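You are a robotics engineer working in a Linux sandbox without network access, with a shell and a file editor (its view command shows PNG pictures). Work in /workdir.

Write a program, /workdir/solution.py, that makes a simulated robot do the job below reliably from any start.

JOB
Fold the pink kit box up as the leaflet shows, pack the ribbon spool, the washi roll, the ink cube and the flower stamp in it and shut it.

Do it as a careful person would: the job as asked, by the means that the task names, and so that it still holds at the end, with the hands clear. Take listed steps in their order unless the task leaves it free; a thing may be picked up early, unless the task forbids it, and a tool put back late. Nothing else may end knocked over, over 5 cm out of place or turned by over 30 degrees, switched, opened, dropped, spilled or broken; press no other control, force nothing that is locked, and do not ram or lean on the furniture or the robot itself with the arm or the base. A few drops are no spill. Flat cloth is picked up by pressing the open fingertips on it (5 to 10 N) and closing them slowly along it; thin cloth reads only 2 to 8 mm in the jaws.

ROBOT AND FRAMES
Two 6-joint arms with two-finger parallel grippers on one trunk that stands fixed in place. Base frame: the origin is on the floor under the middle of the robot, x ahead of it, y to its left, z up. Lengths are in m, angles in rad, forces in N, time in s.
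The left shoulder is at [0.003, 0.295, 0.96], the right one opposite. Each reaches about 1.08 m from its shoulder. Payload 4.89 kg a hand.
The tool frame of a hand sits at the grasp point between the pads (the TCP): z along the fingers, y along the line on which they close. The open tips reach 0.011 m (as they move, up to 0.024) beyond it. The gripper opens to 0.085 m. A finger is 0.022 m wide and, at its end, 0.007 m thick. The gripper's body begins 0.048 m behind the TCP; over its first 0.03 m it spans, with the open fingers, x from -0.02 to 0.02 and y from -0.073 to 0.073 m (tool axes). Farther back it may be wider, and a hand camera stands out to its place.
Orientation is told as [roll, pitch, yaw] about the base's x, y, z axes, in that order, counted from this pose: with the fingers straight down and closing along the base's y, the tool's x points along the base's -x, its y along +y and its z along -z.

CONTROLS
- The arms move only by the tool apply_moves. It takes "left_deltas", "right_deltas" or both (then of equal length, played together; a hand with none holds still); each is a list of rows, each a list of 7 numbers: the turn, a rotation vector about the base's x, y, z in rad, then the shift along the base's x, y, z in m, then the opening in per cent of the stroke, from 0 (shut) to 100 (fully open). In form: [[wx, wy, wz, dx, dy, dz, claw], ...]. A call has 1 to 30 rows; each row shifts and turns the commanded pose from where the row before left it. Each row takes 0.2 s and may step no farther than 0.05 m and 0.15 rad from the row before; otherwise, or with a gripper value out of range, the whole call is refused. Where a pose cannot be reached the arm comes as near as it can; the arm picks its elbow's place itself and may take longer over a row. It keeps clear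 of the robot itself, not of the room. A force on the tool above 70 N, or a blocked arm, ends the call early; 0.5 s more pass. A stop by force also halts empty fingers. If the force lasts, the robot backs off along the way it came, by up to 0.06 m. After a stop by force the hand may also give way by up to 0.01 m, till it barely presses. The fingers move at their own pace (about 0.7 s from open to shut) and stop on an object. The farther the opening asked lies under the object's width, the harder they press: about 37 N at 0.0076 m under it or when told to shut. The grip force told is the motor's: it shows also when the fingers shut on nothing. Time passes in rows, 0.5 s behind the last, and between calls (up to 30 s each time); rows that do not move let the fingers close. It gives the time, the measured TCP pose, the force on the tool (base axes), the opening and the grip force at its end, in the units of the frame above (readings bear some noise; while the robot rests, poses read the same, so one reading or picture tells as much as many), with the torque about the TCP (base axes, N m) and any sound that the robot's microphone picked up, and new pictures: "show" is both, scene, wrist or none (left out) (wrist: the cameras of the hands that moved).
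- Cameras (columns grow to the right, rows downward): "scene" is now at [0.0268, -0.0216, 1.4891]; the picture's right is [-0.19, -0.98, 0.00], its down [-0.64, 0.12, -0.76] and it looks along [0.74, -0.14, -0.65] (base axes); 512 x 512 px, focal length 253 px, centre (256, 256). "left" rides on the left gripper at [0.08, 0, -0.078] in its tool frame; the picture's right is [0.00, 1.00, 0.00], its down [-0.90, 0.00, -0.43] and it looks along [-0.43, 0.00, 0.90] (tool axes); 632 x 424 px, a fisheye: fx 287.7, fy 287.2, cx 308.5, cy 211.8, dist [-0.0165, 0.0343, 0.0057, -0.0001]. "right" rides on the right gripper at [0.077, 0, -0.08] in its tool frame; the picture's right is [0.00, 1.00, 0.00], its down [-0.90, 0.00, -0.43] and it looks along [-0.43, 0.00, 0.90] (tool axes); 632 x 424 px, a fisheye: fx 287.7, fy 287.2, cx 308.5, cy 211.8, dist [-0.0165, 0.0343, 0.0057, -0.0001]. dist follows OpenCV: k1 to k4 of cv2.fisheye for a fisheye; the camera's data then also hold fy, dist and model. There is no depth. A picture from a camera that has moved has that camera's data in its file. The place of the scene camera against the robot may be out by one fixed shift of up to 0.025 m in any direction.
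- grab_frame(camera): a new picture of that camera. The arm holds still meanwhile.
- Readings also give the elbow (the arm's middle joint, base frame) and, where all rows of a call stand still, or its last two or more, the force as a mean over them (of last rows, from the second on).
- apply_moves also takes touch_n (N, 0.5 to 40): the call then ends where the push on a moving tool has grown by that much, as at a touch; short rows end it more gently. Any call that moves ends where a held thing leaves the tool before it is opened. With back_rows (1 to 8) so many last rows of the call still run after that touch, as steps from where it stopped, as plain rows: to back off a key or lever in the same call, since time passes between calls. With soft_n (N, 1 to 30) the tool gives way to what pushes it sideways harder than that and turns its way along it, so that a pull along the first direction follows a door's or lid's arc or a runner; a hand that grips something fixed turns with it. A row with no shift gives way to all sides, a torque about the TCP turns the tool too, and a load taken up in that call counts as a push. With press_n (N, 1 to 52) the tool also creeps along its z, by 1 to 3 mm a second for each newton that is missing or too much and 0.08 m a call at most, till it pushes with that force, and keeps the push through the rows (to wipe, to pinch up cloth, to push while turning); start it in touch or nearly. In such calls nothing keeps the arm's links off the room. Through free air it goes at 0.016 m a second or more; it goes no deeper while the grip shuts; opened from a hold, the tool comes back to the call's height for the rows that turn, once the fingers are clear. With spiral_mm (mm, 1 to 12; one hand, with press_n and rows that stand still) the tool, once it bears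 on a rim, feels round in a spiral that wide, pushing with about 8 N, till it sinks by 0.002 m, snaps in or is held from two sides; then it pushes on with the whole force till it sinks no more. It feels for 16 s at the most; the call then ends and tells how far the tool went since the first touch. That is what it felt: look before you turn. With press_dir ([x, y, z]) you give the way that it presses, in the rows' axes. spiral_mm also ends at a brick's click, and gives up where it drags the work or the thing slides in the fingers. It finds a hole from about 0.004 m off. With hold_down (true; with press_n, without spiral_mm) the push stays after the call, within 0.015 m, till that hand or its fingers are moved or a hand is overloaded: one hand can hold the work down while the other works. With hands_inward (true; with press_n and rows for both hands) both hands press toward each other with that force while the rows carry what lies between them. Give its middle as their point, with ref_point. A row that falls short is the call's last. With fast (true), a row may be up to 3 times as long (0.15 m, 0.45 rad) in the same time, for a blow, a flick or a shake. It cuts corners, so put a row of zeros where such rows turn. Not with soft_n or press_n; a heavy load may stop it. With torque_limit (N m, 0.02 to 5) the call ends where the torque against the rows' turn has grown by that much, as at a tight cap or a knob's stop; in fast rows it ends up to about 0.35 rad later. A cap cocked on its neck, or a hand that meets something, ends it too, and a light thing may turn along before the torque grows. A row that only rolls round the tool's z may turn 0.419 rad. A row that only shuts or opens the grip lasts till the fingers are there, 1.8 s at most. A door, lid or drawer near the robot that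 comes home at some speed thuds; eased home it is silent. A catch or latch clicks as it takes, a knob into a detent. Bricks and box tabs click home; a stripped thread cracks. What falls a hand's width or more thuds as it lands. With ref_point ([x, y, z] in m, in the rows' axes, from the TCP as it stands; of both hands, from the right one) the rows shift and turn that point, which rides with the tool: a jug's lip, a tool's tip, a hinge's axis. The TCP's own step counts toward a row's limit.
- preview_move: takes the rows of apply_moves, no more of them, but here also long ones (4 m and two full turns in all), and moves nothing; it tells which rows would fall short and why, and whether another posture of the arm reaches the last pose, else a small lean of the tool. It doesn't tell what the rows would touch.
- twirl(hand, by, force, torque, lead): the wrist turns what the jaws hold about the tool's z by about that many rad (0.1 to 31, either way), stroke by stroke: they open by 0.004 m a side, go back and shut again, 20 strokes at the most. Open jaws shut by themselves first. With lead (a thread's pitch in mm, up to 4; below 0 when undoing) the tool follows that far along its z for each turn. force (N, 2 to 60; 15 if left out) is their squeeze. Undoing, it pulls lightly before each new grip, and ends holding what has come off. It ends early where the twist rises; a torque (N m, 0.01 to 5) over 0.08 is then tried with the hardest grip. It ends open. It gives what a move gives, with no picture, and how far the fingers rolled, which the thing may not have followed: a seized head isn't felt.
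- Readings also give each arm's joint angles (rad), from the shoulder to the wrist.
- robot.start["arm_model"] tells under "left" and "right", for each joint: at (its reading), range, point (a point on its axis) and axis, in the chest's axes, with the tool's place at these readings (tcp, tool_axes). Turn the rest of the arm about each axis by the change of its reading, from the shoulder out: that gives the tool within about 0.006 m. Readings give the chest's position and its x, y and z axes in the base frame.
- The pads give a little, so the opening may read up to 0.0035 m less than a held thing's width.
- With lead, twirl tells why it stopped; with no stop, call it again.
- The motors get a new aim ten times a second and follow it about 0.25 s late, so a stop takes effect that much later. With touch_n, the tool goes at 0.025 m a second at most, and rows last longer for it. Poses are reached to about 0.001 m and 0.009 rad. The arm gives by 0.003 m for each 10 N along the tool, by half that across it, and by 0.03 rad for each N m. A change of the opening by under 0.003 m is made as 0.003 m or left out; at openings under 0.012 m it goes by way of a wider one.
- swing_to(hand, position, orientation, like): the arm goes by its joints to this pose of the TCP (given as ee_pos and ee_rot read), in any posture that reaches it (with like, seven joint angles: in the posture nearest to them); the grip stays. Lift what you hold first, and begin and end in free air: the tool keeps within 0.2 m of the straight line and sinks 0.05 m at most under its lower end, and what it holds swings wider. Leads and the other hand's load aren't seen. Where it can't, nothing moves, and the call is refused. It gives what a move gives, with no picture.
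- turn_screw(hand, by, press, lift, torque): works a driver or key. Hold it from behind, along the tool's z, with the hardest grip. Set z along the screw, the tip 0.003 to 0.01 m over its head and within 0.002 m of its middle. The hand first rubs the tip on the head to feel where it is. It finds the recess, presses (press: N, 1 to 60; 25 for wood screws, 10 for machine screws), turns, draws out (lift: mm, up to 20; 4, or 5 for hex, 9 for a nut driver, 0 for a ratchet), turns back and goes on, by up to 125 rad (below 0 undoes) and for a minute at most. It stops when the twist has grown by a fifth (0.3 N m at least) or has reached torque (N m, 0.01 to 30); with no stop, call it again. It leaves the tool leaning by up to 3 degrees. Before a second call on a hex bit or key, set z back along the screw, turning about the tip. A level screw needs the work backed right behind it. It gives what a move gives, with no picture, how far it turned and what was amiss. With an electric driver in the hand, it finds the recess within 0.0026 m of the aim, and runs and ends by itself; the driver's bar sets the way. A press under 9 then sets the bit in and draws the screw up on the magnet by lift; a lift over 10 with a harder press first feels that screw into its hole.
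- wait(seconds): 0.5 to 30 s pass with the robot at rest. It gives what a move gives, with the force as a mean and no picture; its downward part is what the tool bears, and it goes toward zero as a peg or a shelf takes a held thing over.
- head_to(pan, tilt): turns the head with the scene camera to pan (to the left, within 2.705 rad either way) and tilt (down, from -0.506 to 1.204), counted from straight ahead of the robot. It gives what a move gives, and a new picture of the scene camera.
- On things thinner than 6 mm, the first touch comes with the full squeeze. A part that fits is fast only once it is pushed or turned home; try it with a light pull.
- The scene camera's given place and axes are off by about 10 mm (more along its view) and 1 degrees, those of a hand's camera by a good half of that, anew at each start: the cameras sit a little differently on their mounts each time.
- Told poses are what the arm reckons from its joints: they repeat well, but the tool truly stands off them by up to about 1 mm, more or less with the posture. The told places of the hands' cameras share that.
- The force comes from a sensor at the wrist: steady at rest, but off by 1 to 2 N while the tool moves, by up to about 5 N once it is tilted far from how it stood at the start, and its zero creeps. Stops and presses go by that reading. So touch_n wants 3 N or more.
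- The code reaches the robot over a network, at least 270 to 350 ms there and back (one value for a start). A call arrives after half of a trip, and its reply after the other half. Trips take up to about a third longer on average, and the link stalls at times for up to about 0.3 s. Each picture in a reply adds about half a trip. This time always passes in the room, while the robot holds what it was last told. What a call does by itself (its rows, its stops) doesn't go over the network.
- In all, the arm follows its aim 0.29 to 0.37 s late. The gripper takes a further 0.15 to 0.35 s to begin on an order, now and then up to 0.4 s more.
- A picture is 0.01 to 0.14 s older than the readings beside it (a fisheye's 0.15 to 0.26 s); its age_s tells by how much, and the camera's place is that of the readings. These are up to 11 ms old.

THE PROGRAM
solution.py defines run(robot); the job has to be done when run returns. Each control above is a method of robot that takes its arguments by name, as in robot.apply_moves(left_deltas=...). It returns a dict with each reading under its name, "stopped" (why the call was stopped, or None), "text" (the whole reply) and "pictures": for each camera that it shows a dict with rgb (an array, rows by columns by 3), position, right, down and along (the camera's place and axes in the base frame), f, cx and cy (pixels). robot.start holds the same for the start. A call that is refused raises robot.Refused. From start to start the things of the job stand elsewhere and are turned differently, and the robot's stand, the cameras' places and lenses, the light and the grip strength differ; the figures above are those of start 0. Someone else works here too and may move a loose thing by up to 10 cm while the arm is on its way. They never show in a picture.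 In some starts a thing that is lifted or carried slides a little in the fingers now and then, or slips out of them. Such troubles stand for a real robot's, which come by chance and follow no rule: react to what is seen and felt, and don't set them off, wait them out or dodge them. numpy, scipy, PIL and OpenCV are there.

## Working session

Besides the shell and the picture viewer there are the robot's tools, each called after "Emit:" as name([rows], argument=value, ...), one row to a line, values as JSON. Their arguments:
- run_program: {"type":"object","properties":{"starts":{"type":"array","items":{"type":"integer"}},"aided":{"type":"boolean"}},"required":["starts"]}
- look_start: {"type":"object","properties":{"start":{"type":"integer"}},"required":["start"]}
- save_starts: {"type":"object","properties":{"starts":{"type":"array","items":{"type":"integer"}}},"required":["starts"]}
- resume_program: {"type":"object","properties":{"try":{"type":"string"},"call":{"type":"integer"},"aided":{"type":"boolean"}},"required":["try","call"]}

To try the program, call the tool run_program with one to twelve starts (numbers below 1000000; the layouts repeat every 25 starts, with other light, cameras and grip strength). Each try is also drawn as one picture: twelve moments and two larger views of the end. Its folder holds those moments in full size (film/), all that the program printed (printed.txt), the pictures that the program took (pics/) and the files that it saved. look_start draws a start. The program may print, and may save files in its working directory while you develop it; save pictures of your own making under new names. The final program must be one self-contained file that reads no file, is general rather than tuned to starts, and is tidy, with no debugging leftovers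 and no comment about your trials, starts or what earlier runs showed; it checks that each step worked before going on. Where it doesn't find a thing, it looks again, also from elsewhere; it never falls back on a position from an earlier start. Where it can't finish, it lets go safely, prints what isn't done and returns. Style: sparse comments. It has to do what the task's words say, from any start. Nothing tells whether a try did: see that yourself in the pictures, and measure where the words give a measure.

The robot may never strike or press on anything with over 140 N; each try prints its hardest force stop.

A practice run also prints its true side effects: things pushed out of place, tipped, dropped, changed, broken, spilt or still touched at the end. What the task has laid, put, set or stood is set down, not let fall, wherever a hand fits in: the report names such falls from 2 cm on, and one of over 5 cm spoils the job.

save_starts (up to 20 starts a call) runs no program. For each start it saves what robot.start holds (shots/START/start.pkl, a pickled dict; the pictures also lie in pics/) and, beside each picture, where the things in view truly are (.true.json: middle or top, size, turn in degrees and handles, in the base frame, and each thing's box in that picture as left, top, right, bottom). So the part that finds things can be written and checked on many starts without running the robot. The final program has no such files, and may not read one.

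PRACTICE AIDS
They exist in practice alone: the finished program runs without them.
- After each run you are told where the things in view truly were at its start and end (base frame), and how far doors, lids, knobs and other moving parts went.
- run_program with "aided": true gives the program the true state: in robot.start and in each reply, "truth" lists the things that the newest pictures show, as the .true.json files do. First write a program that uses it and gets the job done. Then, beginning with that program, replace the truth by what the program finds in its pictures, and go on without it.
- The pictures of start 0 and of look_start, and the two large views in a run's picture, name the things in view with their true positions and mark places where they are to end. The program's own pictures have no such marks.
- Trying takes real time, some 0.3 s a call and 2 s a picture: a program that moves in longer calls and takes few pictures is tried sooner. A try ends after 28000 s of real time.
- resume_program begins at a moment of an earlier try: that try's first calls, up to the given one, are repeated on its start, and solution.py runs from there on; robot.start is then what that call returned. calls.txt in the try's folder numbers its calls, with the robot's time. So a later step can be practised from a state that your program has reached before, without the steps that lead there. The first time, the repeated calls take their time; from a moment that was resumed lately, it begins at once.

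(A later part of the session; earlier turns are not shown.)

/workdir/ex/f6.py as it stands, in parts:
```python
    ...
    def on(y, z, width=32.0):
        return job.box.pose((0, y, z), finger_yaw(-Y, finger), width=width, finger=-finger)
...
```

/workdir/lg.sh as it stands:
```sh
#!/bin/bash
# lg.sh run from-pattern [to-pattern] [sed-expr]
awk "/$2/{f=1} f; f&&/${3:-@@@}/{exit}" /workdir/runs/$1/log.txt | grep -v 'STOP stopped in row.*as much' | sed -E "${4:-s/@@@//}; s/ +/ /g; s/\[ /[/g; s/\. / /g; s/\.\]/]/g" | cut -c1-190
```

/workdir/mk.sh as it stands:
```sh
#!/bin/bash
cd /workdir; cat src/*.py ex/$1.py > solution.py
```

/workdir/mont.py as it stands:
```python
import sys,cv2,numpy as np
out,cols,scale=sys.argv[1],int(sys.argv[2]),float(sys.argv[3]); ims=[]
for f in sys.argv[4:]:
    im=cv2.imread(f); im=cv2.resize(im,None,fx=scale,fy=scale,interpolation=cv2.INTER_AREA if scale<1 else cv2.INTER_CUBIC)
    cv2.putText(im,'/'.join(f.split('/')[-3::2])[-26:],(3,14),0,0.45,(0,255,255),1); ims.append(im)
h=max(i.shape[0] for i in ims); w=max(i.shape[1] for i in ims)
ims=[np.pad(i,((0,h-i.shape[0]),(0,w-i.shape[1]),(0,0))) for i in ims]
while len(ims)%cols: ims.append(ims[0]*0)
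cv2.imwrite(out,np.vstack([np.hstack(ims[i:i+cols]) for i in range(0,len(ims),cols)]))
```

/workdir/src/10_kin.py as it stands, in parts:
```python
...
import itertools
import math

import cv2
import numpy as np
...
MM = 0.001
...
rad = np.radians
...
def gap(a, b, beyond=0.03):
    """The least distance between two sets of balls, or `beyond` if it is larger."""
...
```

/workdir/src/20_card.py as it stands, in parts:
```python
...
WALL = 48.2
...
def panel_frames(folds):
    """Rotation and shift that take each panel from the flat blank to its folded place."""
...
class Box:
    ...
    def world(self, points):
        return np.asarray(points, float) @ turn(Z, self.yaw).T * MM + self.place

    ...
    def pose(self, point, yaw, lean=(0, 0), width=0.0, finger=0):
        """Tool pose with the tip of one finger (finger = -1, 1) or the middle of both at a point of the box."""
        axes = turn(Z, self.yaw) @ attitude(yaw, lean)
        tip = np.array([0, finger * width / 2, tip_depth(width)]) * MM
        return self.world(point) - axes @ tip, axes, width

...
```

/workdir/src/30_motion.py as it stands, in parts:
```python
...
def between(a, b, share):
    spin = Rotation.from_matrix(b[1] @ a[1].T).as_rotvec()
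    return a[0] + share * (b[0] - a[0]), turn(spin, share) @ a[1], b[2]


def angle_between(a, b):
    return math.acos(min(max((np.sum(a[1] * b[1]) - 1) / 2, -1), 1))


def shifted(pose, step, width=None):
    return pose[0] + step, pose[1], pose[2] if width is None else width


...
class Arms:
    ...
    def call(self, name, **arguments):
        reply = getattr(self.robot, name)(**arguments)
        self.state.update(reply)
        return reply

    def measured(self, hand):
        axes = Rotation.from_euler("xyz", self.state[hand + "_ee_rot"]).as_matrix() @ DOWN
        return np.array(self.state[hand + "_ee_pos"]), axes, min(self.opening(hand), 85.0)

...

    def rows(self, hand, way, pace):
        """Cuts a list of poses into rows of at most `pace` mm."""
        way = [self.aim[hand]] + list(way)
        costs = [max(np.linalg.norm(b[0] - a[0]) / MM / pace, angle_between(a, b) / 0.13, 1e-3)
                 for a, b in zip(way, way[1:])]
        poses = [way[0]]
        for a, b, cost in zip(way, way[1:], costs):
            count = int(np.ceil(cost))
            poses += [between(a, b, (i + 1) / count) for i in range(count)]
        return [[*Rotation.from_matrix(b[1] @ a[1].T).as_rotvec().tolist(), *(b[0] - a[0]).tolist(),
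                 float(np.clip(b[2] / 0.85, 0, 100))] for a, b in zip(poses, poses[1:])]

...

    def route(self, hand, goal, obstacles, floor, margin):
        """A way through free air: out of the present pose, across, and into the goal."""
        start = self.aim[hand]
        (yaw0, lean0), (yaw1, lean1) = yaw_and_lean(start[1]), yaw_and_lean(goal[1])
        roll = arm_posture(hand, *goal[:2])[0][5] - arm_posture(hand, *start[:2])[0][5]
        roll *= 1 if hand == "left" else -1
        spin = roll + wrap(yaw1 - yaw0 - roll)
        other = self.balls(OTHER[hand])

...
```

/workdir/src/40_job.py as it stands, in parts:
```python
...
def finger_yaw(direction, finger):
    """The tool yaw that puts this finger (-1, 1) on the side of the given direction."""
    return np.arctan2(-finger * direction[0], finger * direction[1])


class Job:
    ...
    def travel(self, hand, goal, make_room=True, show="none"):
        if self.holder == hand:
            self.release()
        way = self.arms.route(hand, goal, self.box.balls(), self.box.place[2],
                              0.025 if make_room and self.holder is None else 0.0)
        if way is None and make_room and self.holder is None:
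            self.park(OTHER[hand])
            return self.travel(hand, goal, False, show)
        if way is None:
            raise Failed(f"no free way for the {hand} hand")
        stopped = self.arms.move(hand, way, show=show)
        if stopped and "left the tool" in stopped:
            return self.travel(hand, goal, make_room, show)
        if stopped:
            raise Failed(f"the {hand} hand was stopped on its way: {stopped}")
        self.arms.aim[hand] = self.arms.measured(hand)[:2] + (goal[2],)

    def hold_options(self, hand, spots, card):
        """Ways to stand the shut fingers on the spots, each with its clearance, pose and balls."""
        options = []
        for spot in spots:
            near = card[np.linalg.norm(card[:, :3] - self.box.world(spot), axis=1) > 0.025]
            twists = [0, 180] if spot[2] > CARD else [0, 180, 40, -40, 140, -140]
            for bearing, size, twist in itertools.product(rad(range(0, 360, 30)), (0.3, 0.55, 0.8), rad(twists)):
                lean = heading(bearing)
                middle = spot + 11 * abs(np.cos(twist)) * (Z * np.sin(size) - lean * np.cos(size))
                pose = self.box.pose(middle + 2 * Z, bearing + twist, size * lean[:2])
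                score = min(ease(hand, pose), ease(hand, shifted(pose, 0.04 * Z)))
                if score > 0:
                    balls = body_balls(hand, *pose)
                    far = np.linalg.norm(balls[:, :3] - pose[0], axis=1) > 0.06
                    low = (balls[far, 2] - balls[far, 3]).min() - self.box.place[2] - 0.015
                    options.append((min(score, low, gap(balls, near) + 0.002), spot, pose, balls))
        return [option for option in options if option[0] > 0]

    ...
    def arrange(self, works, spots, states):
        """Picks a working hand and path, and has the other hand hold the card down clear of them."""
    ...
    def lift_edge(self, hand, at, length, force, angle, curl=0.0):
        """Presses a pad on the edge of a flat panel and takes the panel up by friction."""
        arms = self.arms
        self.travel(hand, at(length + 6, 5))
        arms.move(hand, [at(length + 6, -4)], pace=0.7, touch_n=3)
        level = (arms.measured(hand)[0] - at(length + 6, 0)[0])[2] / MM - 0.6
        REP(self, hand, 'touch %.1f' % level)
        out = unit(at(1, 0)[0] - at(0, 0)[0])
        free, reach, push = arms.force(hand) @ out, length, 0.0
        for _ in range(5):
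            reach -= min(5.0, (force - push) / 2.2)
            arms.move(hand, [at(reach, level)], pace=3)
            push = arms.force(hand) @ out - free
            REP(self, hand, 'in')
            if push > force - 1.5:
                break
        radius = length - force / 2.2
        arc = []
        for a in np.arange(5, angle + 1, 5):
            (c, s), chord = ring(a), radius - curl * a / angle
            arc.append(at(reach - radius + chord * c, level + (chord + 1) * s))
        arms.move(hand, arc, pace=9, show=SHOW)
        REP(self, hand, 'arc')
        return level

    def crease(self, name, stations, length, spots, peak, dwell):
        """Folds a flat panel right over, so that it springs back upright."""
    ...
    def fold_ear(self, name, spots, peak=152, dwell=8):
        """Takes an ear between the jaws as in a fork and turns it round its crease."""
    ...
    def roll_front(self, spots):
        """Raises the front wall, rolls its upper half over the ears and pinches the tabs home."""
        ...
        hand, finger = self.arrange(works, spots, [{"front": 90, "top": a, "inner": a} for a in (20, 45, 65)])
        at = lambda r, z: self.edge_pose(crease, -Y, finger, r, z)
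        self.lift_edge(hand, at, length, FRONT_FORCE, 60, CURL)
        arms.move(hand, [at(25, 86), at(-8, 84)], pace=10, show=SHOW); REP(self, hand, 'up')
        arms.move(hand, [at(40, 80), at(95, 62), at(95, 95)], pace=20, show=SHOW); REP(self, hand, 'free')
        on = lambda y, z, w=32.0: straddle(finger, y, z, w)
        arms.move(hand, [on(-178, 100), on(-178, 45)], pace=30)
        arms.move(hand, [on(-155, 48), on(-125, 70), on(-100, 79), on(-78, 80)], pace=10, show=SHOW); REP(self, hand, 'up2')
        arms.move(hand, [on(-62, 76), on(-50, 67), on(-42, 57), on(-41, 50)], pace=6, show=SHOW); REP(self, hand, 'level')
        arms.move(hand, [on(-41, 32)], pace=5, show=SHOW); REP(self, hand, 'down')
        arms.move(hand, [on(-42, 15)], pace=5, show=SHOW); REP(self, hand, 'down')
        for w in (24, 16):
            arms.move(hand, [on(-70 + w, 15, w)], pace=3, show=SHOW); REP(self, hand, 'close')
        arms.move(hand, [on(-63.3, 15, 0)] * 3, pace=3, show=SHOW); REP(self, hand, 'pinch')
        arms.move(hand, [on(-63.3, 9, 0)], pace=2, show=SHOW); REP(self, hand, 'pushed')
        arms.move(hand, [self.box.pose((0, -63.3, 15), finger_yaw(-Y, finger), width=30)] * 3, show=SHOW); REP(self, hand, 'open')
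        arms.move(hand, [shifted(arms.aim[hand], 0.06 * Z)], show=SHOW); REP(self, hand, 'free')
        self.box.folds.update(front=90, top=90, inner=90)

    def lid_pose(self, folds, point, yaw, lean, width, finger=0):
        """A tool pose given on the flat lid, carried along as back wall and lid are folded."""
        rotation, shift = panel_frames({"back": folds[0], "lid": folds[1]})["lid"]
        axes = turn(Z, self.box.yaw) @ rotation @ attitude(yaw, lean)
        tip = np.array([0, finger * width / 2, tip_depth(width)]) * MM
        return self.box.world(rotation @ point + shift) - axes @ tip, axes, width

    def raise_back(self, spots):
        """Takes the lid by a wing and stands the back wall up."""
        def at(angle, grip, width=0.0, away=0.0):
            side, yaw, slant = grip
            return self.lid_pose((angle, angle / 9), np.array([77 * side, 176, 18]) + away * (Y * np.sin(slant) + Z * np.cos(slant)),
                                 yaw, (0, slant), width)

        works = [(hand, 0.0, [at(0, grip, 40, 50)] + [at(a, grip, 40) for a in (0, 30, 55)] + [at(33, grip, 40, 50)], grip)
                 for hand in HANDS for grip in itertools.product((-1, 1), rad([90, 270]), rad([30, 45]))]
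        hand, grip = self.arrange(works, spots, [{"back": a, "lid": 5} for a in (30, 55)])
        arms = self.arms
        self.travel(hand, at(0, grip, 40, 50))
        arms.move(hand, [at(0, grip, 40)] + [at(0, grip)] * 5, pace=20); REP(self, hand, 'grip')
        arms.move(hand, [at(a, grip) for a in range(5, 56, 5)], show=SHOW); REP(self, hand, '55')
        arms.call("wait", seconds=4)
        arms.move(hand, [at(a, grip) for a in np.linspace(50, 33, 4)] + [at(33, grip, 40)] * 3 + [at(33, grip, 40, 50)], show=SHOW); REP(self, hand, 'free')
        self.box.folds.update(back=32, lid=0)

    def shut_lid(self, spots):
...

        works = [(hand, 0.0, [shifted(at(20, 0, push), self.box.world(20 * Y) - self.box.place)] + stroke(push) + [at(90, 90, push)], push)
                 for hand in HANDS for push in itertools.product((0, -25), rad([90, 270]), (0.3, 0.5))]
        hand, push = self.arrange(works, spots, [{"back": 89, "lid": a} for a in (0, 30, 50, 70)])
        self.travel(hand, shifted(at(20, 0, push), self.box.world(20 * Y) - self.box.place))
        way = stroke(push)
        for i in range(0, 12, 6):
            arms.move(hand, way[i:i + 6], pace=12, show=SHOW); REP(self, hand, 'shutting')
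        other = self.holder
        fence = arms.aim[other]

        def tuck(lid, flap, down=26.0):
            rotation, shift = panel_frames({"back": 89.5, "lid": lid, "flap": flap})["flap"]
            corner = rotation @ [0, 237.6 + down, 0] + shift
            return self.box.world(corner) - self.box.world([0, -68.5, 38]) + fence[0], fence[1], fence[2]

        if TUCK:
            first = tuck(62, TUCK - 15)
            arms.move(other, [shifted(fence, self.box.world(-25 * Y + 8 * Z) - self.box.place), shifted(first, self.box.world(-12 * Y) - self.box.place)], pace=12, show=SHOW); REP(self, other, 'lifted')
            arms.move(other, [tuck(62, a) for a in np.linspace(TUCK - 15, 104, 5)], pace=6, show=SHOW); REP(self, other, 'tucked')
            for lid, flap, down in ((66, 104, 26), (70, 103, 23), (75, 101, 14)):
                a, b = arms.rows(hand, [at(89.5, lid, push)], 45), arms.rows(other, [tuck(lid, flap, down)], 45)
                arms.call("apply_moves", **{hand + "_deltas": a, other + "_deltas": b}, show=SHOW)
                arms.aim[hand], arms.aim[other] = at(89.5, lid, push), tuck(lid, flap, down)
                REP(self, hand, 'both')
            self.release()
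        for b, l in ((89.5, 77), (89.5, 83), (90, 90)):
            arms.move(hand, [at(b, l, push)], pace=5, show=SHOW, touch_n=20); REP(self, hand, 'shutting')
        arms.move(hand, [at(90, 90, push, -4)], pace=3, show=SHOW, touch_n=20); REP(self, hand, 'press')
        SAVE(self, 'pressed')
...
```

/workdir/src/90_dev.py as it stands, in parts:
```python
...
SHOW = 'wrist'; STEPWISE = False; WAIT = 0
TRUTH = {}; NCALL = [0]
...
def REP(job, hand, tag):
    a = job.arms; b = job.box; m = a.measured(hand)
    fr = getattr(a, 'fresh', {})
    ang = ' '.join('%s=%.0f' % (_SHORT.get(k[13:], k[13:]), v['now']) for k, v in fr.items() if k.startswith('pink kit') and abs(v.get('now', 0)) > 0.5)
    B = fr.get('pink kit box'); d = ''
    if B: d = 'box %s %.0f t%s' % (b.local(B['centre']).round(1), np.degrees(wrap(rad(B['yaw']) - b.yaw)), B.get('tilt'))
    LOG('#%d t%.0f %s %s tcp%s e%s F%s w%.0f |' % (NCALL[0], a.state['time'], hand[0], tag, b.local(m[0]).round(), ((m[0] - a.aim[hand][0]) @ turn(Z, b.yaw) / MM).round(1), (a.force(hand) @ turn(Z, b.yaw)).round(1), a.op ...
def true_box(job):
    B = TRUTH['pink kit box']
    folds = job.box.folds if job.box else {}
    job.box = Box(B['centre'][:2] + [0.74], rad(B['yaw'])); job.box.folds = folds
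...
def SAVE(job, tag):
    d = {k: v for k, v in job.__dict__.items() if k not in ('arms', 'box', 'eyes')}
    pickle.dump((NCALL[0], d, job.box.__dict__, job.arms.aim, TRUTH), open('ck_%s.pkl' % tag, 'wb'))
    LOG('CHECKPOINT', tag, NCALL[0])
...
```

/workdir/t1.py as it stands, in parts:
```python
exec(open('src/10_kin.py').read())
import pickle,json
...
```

```bash
cd /workdir && ./lg.sh 018_start137 'CHECKPOINT lid' 'lifted' 's/(Lbe|Rbe|Rfe|Rs|Lfe|Ls|top|in|fr)=[0-9]+//g; s/np.float64//g'; cd runs/018_start137/pics; python3 /workdir/mont.py /workdir/v.png 2 1 $(ls *left.png | tail -3 | head -2)
```

```text
CHECKPOINT lid 110
plan left (-1, (4.71238898038469), (0.7853981633974483)) 0.0117 (0, 10, 2.8) (array([0., 13., 31]), (1.43), array([-0.04, -0.3 ]))
#113 t343 r hold tcp[-1 13 29] e[0 0 0] F[0.5 4.6 28.4] w0 | 
#115 t350 l grip tcp[-76 192 35] e[0.5 -1 0.1] F[1.7 1.5 -0.7] w3 | 
#116 t354 l 55 tcp[-77 102 125] e[-0.3 -0.6 -0.9] F[0.3 -2 -7.3] w3 | Lw=90 bk=56 lid=5 box [-0.1 1 1 ] 0 t0
#118 t361 l free tcp[-77 156 149] e[-0.5 -0.6 -0.4] F[-0.6 0.3 -0.8] w40 | bk=24 Lw=81 box [0 0 1] 0 t0
CHECKPOINT back 119
plan left (0, (1.5707963267948966), 0.5) 0.0117 fence (array([0., -84., 41]), (1.43), array([-0.08, -0.59]))
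#122 t368 r fence tcp[-0 -84 40] e[-0 0.2 -0.6] F[2 1.7 -0.3] w85 | 
#124 t381 l shutting tcp[0 103 171] e[0.1 0.1 -0.5] F[-0.8 2.3 -0.7] w0 | lid=3 bk=39 flap=91 Lw=81 Rw=79 box [-0.4 10 46 ] 0 t36
 STOP stopped in row 14 (left hand): the force on the tool passed its limit at 76 N (the reading
#125 t386 l shutting tcp[3 11 155] e[0 0 0] F[-1.6 4.7 5.4] w0 | bk=91 lid=1 box [3 -6.7 57 ] -1 t57
 TXT heard: click, click
#126 t389 r lifted tcp[-1 -108 64] e[-1.5 -20.9 -28.9] F[4.5 -29.6 -28.7] w85 | bk=92 lid=1 Lw=81 Rw=79 box [6 -14.3 74 ] -4 t42
```

View /workdir/v.png

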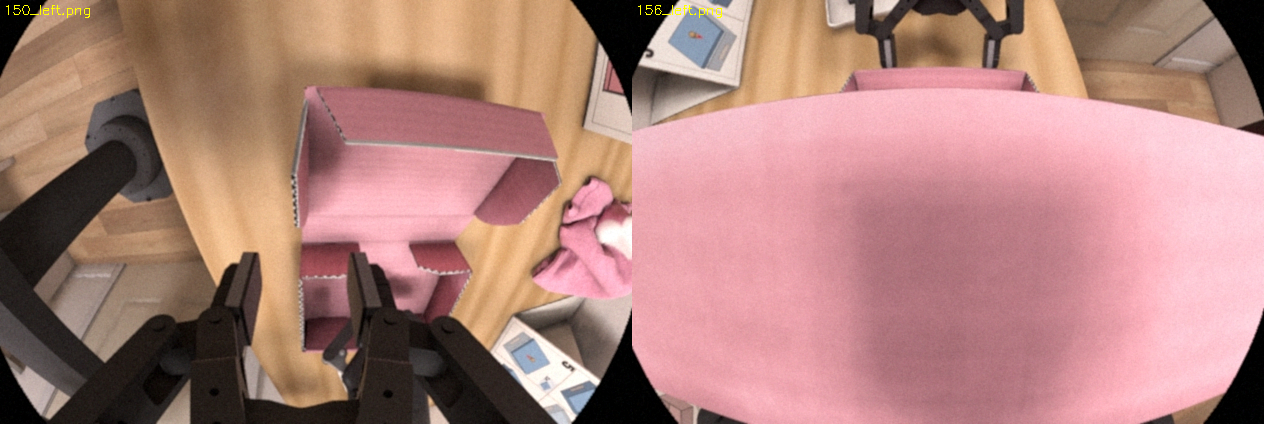

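```bash
cd /workdir && python3 - <<'E'
p='src/30_motion.py'; s=open(p).read()
i=s.index("    def rows(self"); j=s.index("    def route(")
s=s[:i]+'''    def steps(self, hand, way, pace):
        """Cuts a list of poses into steps of at most `pace` mm."""
        poses = []
        for a, b in zip([self.aim[hand]] + list(way), way):
            count = int(np.ceil(max(np.linalg.norm(b[0] - a[0]) / MM / pace, angle_between(a, b) / 0.13, 1e-3)))
            poses += [between(a, b, (i + 1) / count) for i in range(count)]
        return poses

    def rows(self, hand, poses):
        return [[*Rotation.from_matrix(b[1] @ a[1].T).as_rotvec().tolist(), *(b[0] - a[0]).tolist(),
                 float(np.clip(b[2] / 0.85, 0, 100))] for a, b in zip([self.aim[hand]] + poses, poses)]

    def move(self, hand, way, pace=45.0, show="none", carrying=False, **options):
        """Runs one hand through the poses; gives the reason if it was stopped on the way."""
        poses = self.steps(hand, way, pace)
        while poses:
            batch, poses = poses[:30], poses[30:]
            stopped = self.call("apply_moves", **{hand + "_deltas": self.rows(hand, batch)},
                                show="none" if poses else show, **options)["stopped"]
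            self.aim[hand] = batch[-1]
            if stopped or "press_n" in options:
                self.aim[hand] = self.measured(hand)[:2] + (batch[-1][2],)
            if stopped and "left the tool" in stopped and not carrying:
                row = int(re.search(r"row (\\d+)", stopped).group(1))
                poses = self.steps(hand, batch[min(row, len(batch) - 1):] + poses, pace)
            elif stopped:
                return stopped

'''+s[j:]
open(p,'w').write(s)
p='src/10_kin.py'; s=open(p).read()
s=s.replace("import math\n","import math\nimport re\n")
open(p,'w').write(s)
p='src/40_job.py'; s=open(p).read()
s=s.replace('''        if stopped and "left the tool" in stopped:
            return self.travel(hand, goal, make_room, show)
''','')
s=s.replace("""        for a in np.arange(5, angle + 1, 5):
""","""        for a in np.degrees(np.r_[np.arange(1.7, 30, 1.7), np.arange(32, rad(angle) * radius, 3.5)] / radius):
""")
s=s.replace("gap(balls, near) + 0.002), spot","gap(balls, near) - 0.002), spot")
i=s.index("        arms.move(hand, [on(-62, 76)"); j=s.index("        self.box.folds.update(front=90")
s=s[:i]+'''        arms.move(hand, [on(-62, 76), on(-50, 67), on(-42, 57), on(-41, 50), on(-41, 25), on(-38, 10), on(-38, 4.5)], pace=5, show=SHOW); REP(self, hand, 'down')
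        for w in (26, 20, 15):
            arms.move(hand, [on(-68.5 + w, 4.5, w)] * 3)
        middle = lambda z, width=0.0: self.box.pose((0, -63.3, z), finger_yaw(-Y, finger), width=width)
        arms.move(hand, [middle(4.5)] * 3, show=SHOW); REP(self, hand, 'pinch')
        arms.move(hand, [middle(6, 24)] * 4 + [middle(60, 24)] + [middle(60)] * 4 + [middle(53)], pace=15)
        arms.move(hand, [middle(35)], pace=3, show=SHOW); REP(self, hand, 'pressed')
        arms.move(hand, [middle(75)], pace=10, show=SHOW); REP(self, hand, 'free')
'''+s[j:]
i=s.index("    def raise_back(")
s=s[:i]+'''    def sweep_pose(self, back, lid, push, sink=0.0):
        """The shut fingers behind the lid's far edge, or on its outside once it leans forward."""
        yaw, slant = push
        rotation, shift = panel_frames({"back": back, "lid": lid})["lid"]
        face, along = -rotation[:, 2], rotation[:, 1]
        shaft, front = Y * np.sin(slant) + Z * np.cos(slant), Z * np.sin(slant) - Y * np.cos(slant)
        corner = rotation @ [0, 237.6, -sink] + shift - 16 * (shaft if face @ shaft < 0 else along)
        return self.box.pose(corner - 11 * front, yaw, (0, slant))

    def raise_back(self, spots):
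        """Lifts the lid off the table by a wing, then sweeps the back wall upright from behind."""
        arms = self.arms

        def at(angle, grip, width=0.0, away=0.0):
            side, yaw, slant = grip
            return self.lid_pose((angle, angle / 9), np.array([77 * side, 176, 18]) + away * (Y * np.sin(slant) + Z * np.cos(slant)),
                                 yaw, (0, slant), width)

        works = [(hand, 0.0, [at(0, grip, 40, 50)] + [at(a, grip, 40) for a in (0, 30, 55)] + [at(30, grip, 40, 50)], grip)
                 for hand in HANDS for grip in itertools.product((-1, 1), rad([90, 270]), rad([30, 45]))]
        hand, grip = self.arrange(works, spots, [{"back": 90, "lid": a} for a in (0, 15, 30)])
        self.travel(hand, at(0, grip, 40, 50))
        arms.move(hand, [at(0, grip, 40)] + [at(0, grip)] * 5, pace=20); REP(self, hand, 'grip')
        arms.move(hand, [at(a, grip) for a in range(5, 56, 5)], show=SHOW); REP(self, hand, '55')
        arms.call("wait", seconds=4)
        arms.move(hand, [at(a, grip) for a in np.linspace(50, 30, 4)] + [at(30, grip, 40)] * 3 + [at(30, grip, 40, 50)], show=SHOW); REP(self, hand, 'free')
        self.box.folds.update(back=28, lid=0)
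        angles = ((14, 0), (26, 0), (38, 0), (50, 1), (62, 3), (74, 6), (84, 12), (89, 20), (90, 30))
        works = [(hand, 0.0, [self.sweep_pose(*a, push) for a in angles], push)
                 for hand in HANDS for push in itertools.product(rad([90, 270]), (0.5, 0.7))]
        hand, push = self.arrange(works, spots, [{"back": 90, "lid": a} for a in (0, 15, 30)])
        way = [self.sweep_pose(*a, push) for a in angles]
        self.travel(hand, shifted(way[0], self.box.world(20 * Y) - self.box.place))
        arms.move(hand, way, pace=12, show=SHOW); REP(self, hand, 'swept')
        arms.call("wait", seconds=7)
        arms.move(hand, way[-2:2:-1], pace=15, show=SHOW); REP(self, hand, 'back')
        self.box.folds.update(back=54, lid=15)

    def shut_lid(self, spots):
        """Sweeps the lid over from behind with the shut fingers and presses it home."""
        arms, at = self.arms, self.sweep_pose
        angles = ((48, 5), (58, 12), (68, 18), (78, 24), (85, 30), (89, 38), (89, 47), (89, 55), (89, 62))
        works = [(hand, 0.0, [at(*a, push) for a in angles + ((90, 90),)], push)
                 for hand in HANDS for push in itertools.product(rad([90, 270]), (0.3, 0.5))]
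        hand, push = self.arrange(works, spots, [{"back": 89, "lid": a} for a in (0, 30, 50, 70)])
        way = [at(*a, push) for a in angles]
        self.travel(hand, shifted(way[0], self.box.world(20 * Y) - self.box.place))
        for i in range(0, 9, 3):
            arms.move(hand, way[i:i + 3], pace=10, show=SHOW); REP(self, hand, 'shutting')
'''+s[s.index("        other = self.holder\n        fence"):]
s=s.replace("a, b = arms.rows(hand, [at(89.5, lid, push)], 45), arms.rows(other, [tuck(lid, flap, down)], 45)","a, b = arms.rows(hand, [at(89.5, lid, push)]), arms.rows(other, [tuck(lid, flap, down)])")
open(p,'w').write(s)
E
cat > ex/f5.py <<'E'

def experiment(job):
    global FRONT_FORCE, CURL, TUCK, SHOW
    def look(): job.arms.call('grab_frame',camera='scene'); true_box(job)
    true_box(job); SHOW='none'
    base=[(0,50),(0,-50),(0,0)]
    job.crease(("side",-1),(0,-30,30),WALL,base,148,[7])
    job.crease(("side",1),(0,-30,30),WALL,base,150,[7])
    look()
    spots=[(0,100),(0,150),(0,200),(0,-100),(0,-140)]
    for k in ("front ear","back ear"):
        for s in (-1,1): job.fold_ear((k,s),spots,dwell=5)
    look(); SAVE(job,'ears'); SHOW='wrist'
    FRONT_FORCE,CURL,fl,TUCK,wing={12:(9,9,166,0,160),37:(10,9,158,88,160),62:(8,9,140,78,160),87:(11,9,110,60,160)}[START]
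    job.roll_front([(0,45),(0,25),(0,10),(0,0)])
    look(); SAVE(job,'front'); SHOW='none'
    if TRUTH['pink kit box inner wall']['now']<80 and not os.getcwd().startswith('/tmp'): return
    lid=[(0,125),(0,160),(0,225),(-30,130),(30,130)]
    for s in (-1,1): job.crease(("wing",s),(195,),40,lid,wing,[6]); look()
    SAVE(job,'wings')
    job.crease("flap",(0,-40,40),39.4,lid,fl,[6])
    look(); SAVE(job,'lid'); SHOW='wrist'
    job.raise_back([(x,y) for x in (-45,0,45) for y in (-10,5)])
    look(); SAVE(job,'back'); SHOW='both'
    job.shut_lid(['fence'])
E
./mk.sh f5 && python3 fake.py 37 && grep -E 'plan|FAKE|Error|Failed|line' /tmp/fake_start37/log.txt | sed 's/np.float64//g'| cut -c1-200 | tail -8
```

```text
plan left (array([ 77., 195.,   0.]), 1) 0.0044 (-30, 130, 2.8) (array([-30., 127.,  31.]), (1.43), array([-0.08, -0.54]))
plan left (array([ 40. , 237.6,   0. ]), 1) 0.0121 (-30, 130, 2.8) None
  File "solution.py", line 739, in run
  File "solution.py", line 764, in experiment
  File "solution.py", line 634, in raise_back
  File "solution.py", line 457, in arrange
    raise Failed("the hands cannot both get at the card")
Failed: the hands cannot both get at the card
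```

```bash
cd /workdir && ls && ls src ex runs && wc -l src/*.py && cat src/10_kin.py src/20_card.py
```

```text
all_scene.png
cam.py
ex
fake.py
geom.py
lg.sh
lib0.py
mk.sh
mont.py
pics
runs
shots
solution.py
src
start0
sumstarts.py
t1.py
v.png
v2.png
ex:
e1.py
e2.py
e3.py
e4.py
e5.py
f1.py
f2.py
f3.py
f4.py
f5.py
f6.py

runs:
003_start10
004_start10
005_start10
006_start10
006_start12
006_start20
006_start9
007_start10
007_start12
007_start20
007_start9
008_start1
008_start26
009_start1
009_start26
010_start10
010_start12
010_start37
011_start12
011_start16
011_start9
012_start12
012_start9
013_start12
013_start16
013_start9
014_start12
014_start37
014_start9
015_start37
016_start37
017_start37
018_start112
018_start12
018_start137
018_start37
018_start62
018_start87
019_start12
020_start12
021_start12

src:
10_kin.py
20_card.py
30_motion.py
40_job.py
90_dev.py
  135 src/10_kin.py
   84 src/20_card.py
  133 src/30_motion.py
  337 src/40_job.py
   52 src/90_dev.py
  741 total
import functools
import itertools
import math
import re

import cv2
import numpy as np
from scipy import ndimage
from scipy.optimize import least_squares
from scipy.spatial.distance import cdist
from scipy.spatial.transform import Rotation

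X, Y, Z = np.eye(3)
MM = 0.001
HANDS = ("left", "right")
OTHER = {"left": "right", "right": "left"}
DOWN = np.diag([-1.0, 1.0, -1.0])
rad = np.radians


def unit(v):
    v = np.asarray(v, float)
    return v / np.linalg.norm(v)


def turn(axis, angle):
    return cv2.Rodrigues(np.asarray(axis, float) * angle)[0]


def wrap(angle):
    return (angle + np.pi) % (2 * np.pi) - np.pi


def heading(angle):
    return np.array([math.cos(angle), math.sin(angle), 0.0])


def attitude(yaw, lean=(0.0, 0.0)):
    """Tool axes: fingers down, turned by yaw, then the wrist leant along the vector `lean` (rad)."""
    return turn([-lean[1], lean[0], 0.0], 1.0) @ turn(Z, yaw) @ DOWN


def yaw_and_lean(axes):
    up = -axes[:, 2]
    size = np.hypot(up[0], up[1])
    lean = up[:2] / max(size, 1e-9) * np.arctan2(size, up[2])
    level = turn([lean[1], -lean[0], 0.0], 1.0) @ axes
    return np.arctan2(-level[0, 1], level[1, 1]), lean


# ---------------------------------------------------------------- arm and hand model

JOINT_LOW = rad([-170, -95, 2, -66, 10, -175])
JOINT_HIGH = rad([170, 112, 164, 273, 170, 175])
SHOULDER = np.array([0.06, 0.42, 0.96])
UPPER_ARM, FOREARM, SIDE_STEP, WRIST_STEP, HAND_LENGTH = 0.425, 0.392, 0.134, 0.1, 0.242
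# Balls along the five links: first and last share of the link, how many, radius.
LINKS = [(0, 1.15, 4, 0.065), (0, 1, 9, 0.05), (-0.2, 1, 5, 0.045), (-0.25, 1, 5, 0.045), (-0.15, 1, 8, 0.041)]
LINK_MIX = np.array([np.eye(6)[i] * (1 - s) + np.eye(6)[i + 1] * s
                     for i, (a, b, n, _) in enumerate(LINKS) for s in np.linspace(a, b, n)])
LINK_RADII = np.array([radius for _, _, n, radius in LINKS for _ in range(n)])


def arm_posture(hand, point, axes):
    """Joint angles, spare reach and the links' landmarks for a tool pose; None if out of reach."""
    mirror = np.array([1.0, 1.0 if hand == "left" else -1.0, 1.0])
    tool_x, tool_z = axes[:, 0] * mirror, axes[:, 2] * mirror
    wrist = point * mirror - HAND_LENGTH * tool_z - SHOULDER
    radius = math.hypot(wrist[0], wrist[1])
    if radius < 0.25:
        return None
    q1 = -math.atan2(wrist[1], wrist[0]) - math.asin(SIDE_STEP / radius)
    ahead, across = heading(-q1), heading(np.pi / 2 - q1)
    pitch = math.atan2(-tool_z @ ahead, -tool_z[2])
    step = ahead * math.cos(pitch) - Z * math.sin(pitch)
    knuckle = wrist - WRIST_STEP * step
    u, v = knuckle @ ahead, knuckle[2]
    spare = UPPER_ARM + FOREARM - math.hypot(u, v)
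    if spare <= 0:
        return None
    q3 = math.acos(max((u * u + v * v - UPPER_ARM**2 - FOREARM**2) / (2 * UPPER_ARM * FOREARM), -1))
    q2 = math.atan2(u, v) - math.atan2(FOREARM * math.sin(q3), UPPER_ARM + FOREARM * math.cos(q3))
    q5 = math.acos(min(max(-tool_z @ across, -1), 1))
    q6 = math.atan2(-axes[:, 1] * mirror @ step * mirror[1], -step @ tool_x)
    elbow = UPPER_ARM * (ahead * math.sin(q2) + Z * math.cos(q2))
    marks = np.array([elbow - 0.19 * across, elbow, knuckle + SIDE_STEP * across, knuckle, wrist,
                      wrist + 0.16 * tool_z])
    return np.array([q1, q2, q3, q2 + q3 - pitch, q5, q6]), spare, (marks + SHOULDER) * mirror


def finger_joint(width):
    y = 37.0 - (85.4 - width) / 2
    return 13.2 + y, np.sqrt(57.5**2 - y * y) - 77.5


def tip_depth(width):
    """How far (mm) the fingertips lie beyond the tool point at this opening (mm)."""
    return finger_joint(width)[1] + 44.5


@functools.lru_cache(maxsize=None)
def hand_balls(width):
    """The gripper and its camera as balls (centre, radius) in the tool frame."""
    y, z = finger_joint(width)
    shut = 1 - width / 85.0
    crank = np.array([62.0 - 6.5 * shut**2, -87.6 + 23.8 * shut])
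    bars = [((width / 2 + 4, z + 40.5), (width / 2 + 4, z + 11), 7, 4, 6),
            ((width / 2 + 8, z + 35), (y + 14, z), 4, 6, 5), ((y + 18, z - 6.5), crank, 6, 7, 5),
            ((y, z), (13.2, -77.5), 12, 7, 5), (crank, (30.6, -83.5), 6, 7, 3)]
    balls = [(sx * x, sy * b, c, r) for a, e, x, r, n in bars for b, c in np.linspace(a, e, n)
             for sx in (-1, 1) for sy in (-1, 1)]
    balls += [(0, 0, -68, 22), (78, 0, -84, 21), (52, 0, -90, 14), (-44, 0, -84, 17)]
    return np.array(balls) * MM


def body_balls(hand, point, axes, width):
    posture = arm_posture(hand, point, axes)
    if posture is None:
        return None
    own = hand_balls(round(width))
    balls = np.empty((len(LINK_MIX) + len(own), 4))
    balls[:, :3] = np.vstack([LINK_MIX @ posture[2], own[:, :3] @ axes.T + point])
    balls[:, 3] = np.concatenate([LINK_RADII, own[:, 3]])
    return balls


def gap(a, b, beyond=0.03):
    """The least distance between two sets of balls, or `beyond` if it is larger."""
    for _ in range(2):
        low, high = (b[:, :3] - b[:, 3:]).min(0) - beyond, (b[:, :3] + b[:, 3:]).max(0) + beyond
        a, b = b, a[((a[:, :3] + a[:, 3:] > low) & (a[:, :3] - a[:, 3:] < high)).all(1)]
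        if not len(b):
            return beyond
    return min(beyond, (cdist(a[:, :3], b[:, :3]) - a[:, 3:] - b[:, 3]).min())


# ---------------------------------------------------------------- the kit box (mm; x to a side, y to the lid)

CARD = 2.8
HALF = CARD / 2
WALL = 48.2


def both(half):
    return half + [(-x, y) for x, y in reversed(half)]


def flipped(side, outline):
    return [(side * x, y) for x, y in outline]


# name: (parent, a point of its crease, the way it lies out from the crease, flat outline)
PANELS = {
    "base": (None, (0, 0), Y, both([(81.6, -66.6), (81.6, 66.6)])),
    "front": ("base", (0, -66.6), -Y, both([(83, -114.9), (83, -66.6)])),
    "top": ("front", (0, -114.9), -Y, both([(78, -121.6), (78, -114.9)])),
    "inner": ("top", (0, -121.6), -Y, both([(76, -169), (76, -121.6)])),
    "back": ("base", (0, 66.6), Y, both([(82.5, 66.6), (82.5, 114.7)])),
    "lid": ("back", (0, 114.7), Y, both([(77, 114.7), (77, 237.6)])),
    "flap": ("lid", (0, 237.6), Y, both([(72, 237.6), (61, 277)])),
}
for _s in (-1, 1):
    PANELS["side", _s] = ("base", (81.6 * _s, 0), X * _s,
                          flipped(_s, [(81.6, -63.4), (129.8, -63.4), (129.8, 63.4), (81.6, 63.4)]))
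    PANELS["front ear", _s] = (("side", _s), (0, -63.4), -Y,
                               flipped(_s, [(84, -63.4), (84, -121.4), (115, -121.4), (129, -107), (129, -63.4)]))
    PANELS["back ear", _s] = (("side", _s), (0, 63.4), Y,
                              flipped(_s, [(84, 63.4), (84, 117), (115, 117), (129, 103), (129, 63.4)]))
    PANELS["wing", _s] = ("lid", (77 * _s, 0), X * _s,
                          flipped(_s, [(77, 120), (95, 128), (110, 148), (117, 167), (117, 217), (77, 230)]))


def panel_frames(folds):
    """Rotation and shift that take each panel from the flat blank to its folded place."""
    frames = {"base": (np.eye(3), np.zeros(3))}
    for name, (parent, (x, y), out, _) in list(PANELS.items())[1:]:
        crease = np.array([x, y, HALF])
        fold = turn(np.cross(out, Z), rad(folds.get(name, 0.0)))
        rotation, shift = frames[parent]
        frames[name] = rotation @ fold, rotation @ (crease - fold @ crease) + shift
    return frames


def panel_grid(outline, pitch=9.0):
    corners = np.array(outline, np.float32)
    low, high = corners.min(0), corners.max(0)
    xs, ys = (np.linspace(a, b, int((b - a) / pitch) + 2) for a, b in zip(low, high))
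    return np.array([(x, y, HALF) for x in xs for y in ys
                     if cv2.pointPolygonTest(corners, (float(x), float(y)), True) > -2])


GRIDS = {name: panel_grid(panel[3]) for name, panel in PANELS.items()}


class Box:
    """Where the box stands and how far (degrees) each crease is believed to be folded."""

    def __init__(self, place, yaw):
        self.place, self.yaw, self.folds = np.array(place, float), yaw, {}

    def world(self, points):
        return np.asarray(points, float) @ turn(Z, self.yaw).T * MM + self.place

    def local(self, points):
        return (np.asarray(points) - self.place) @ turn(Z, self.yaw) / MM

    def pose(self, point, yaw, lean=(0, 0), width=0.0, finger=0):
        """Tool pose with the tip of one finger (finger = -1, 1) or the middle of both at a point of the box."""
        axes = turn(Z, self.yaw) @ attitude(yaw, lean)
        tip = np.array([0, finger * width / 2, tip_depth(width)]) * MM
        return self.world(point) - axes @ tip, axes, width

    def balls(self, changes=None):
        """The panels that stand off the table, as small balls."""
        frames = panel_frames({**self.folds, **(changes or {})})
        points = np.vstack([GRIDS[name] @ r.T + t for name, (r, t) in frames.items()])
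        points = np.vstack([points[points[:, 2] > 6], [0, 0, -1000]])
        return np.c_[self.world(points), np.full(len(points), 2 * MM)]
```

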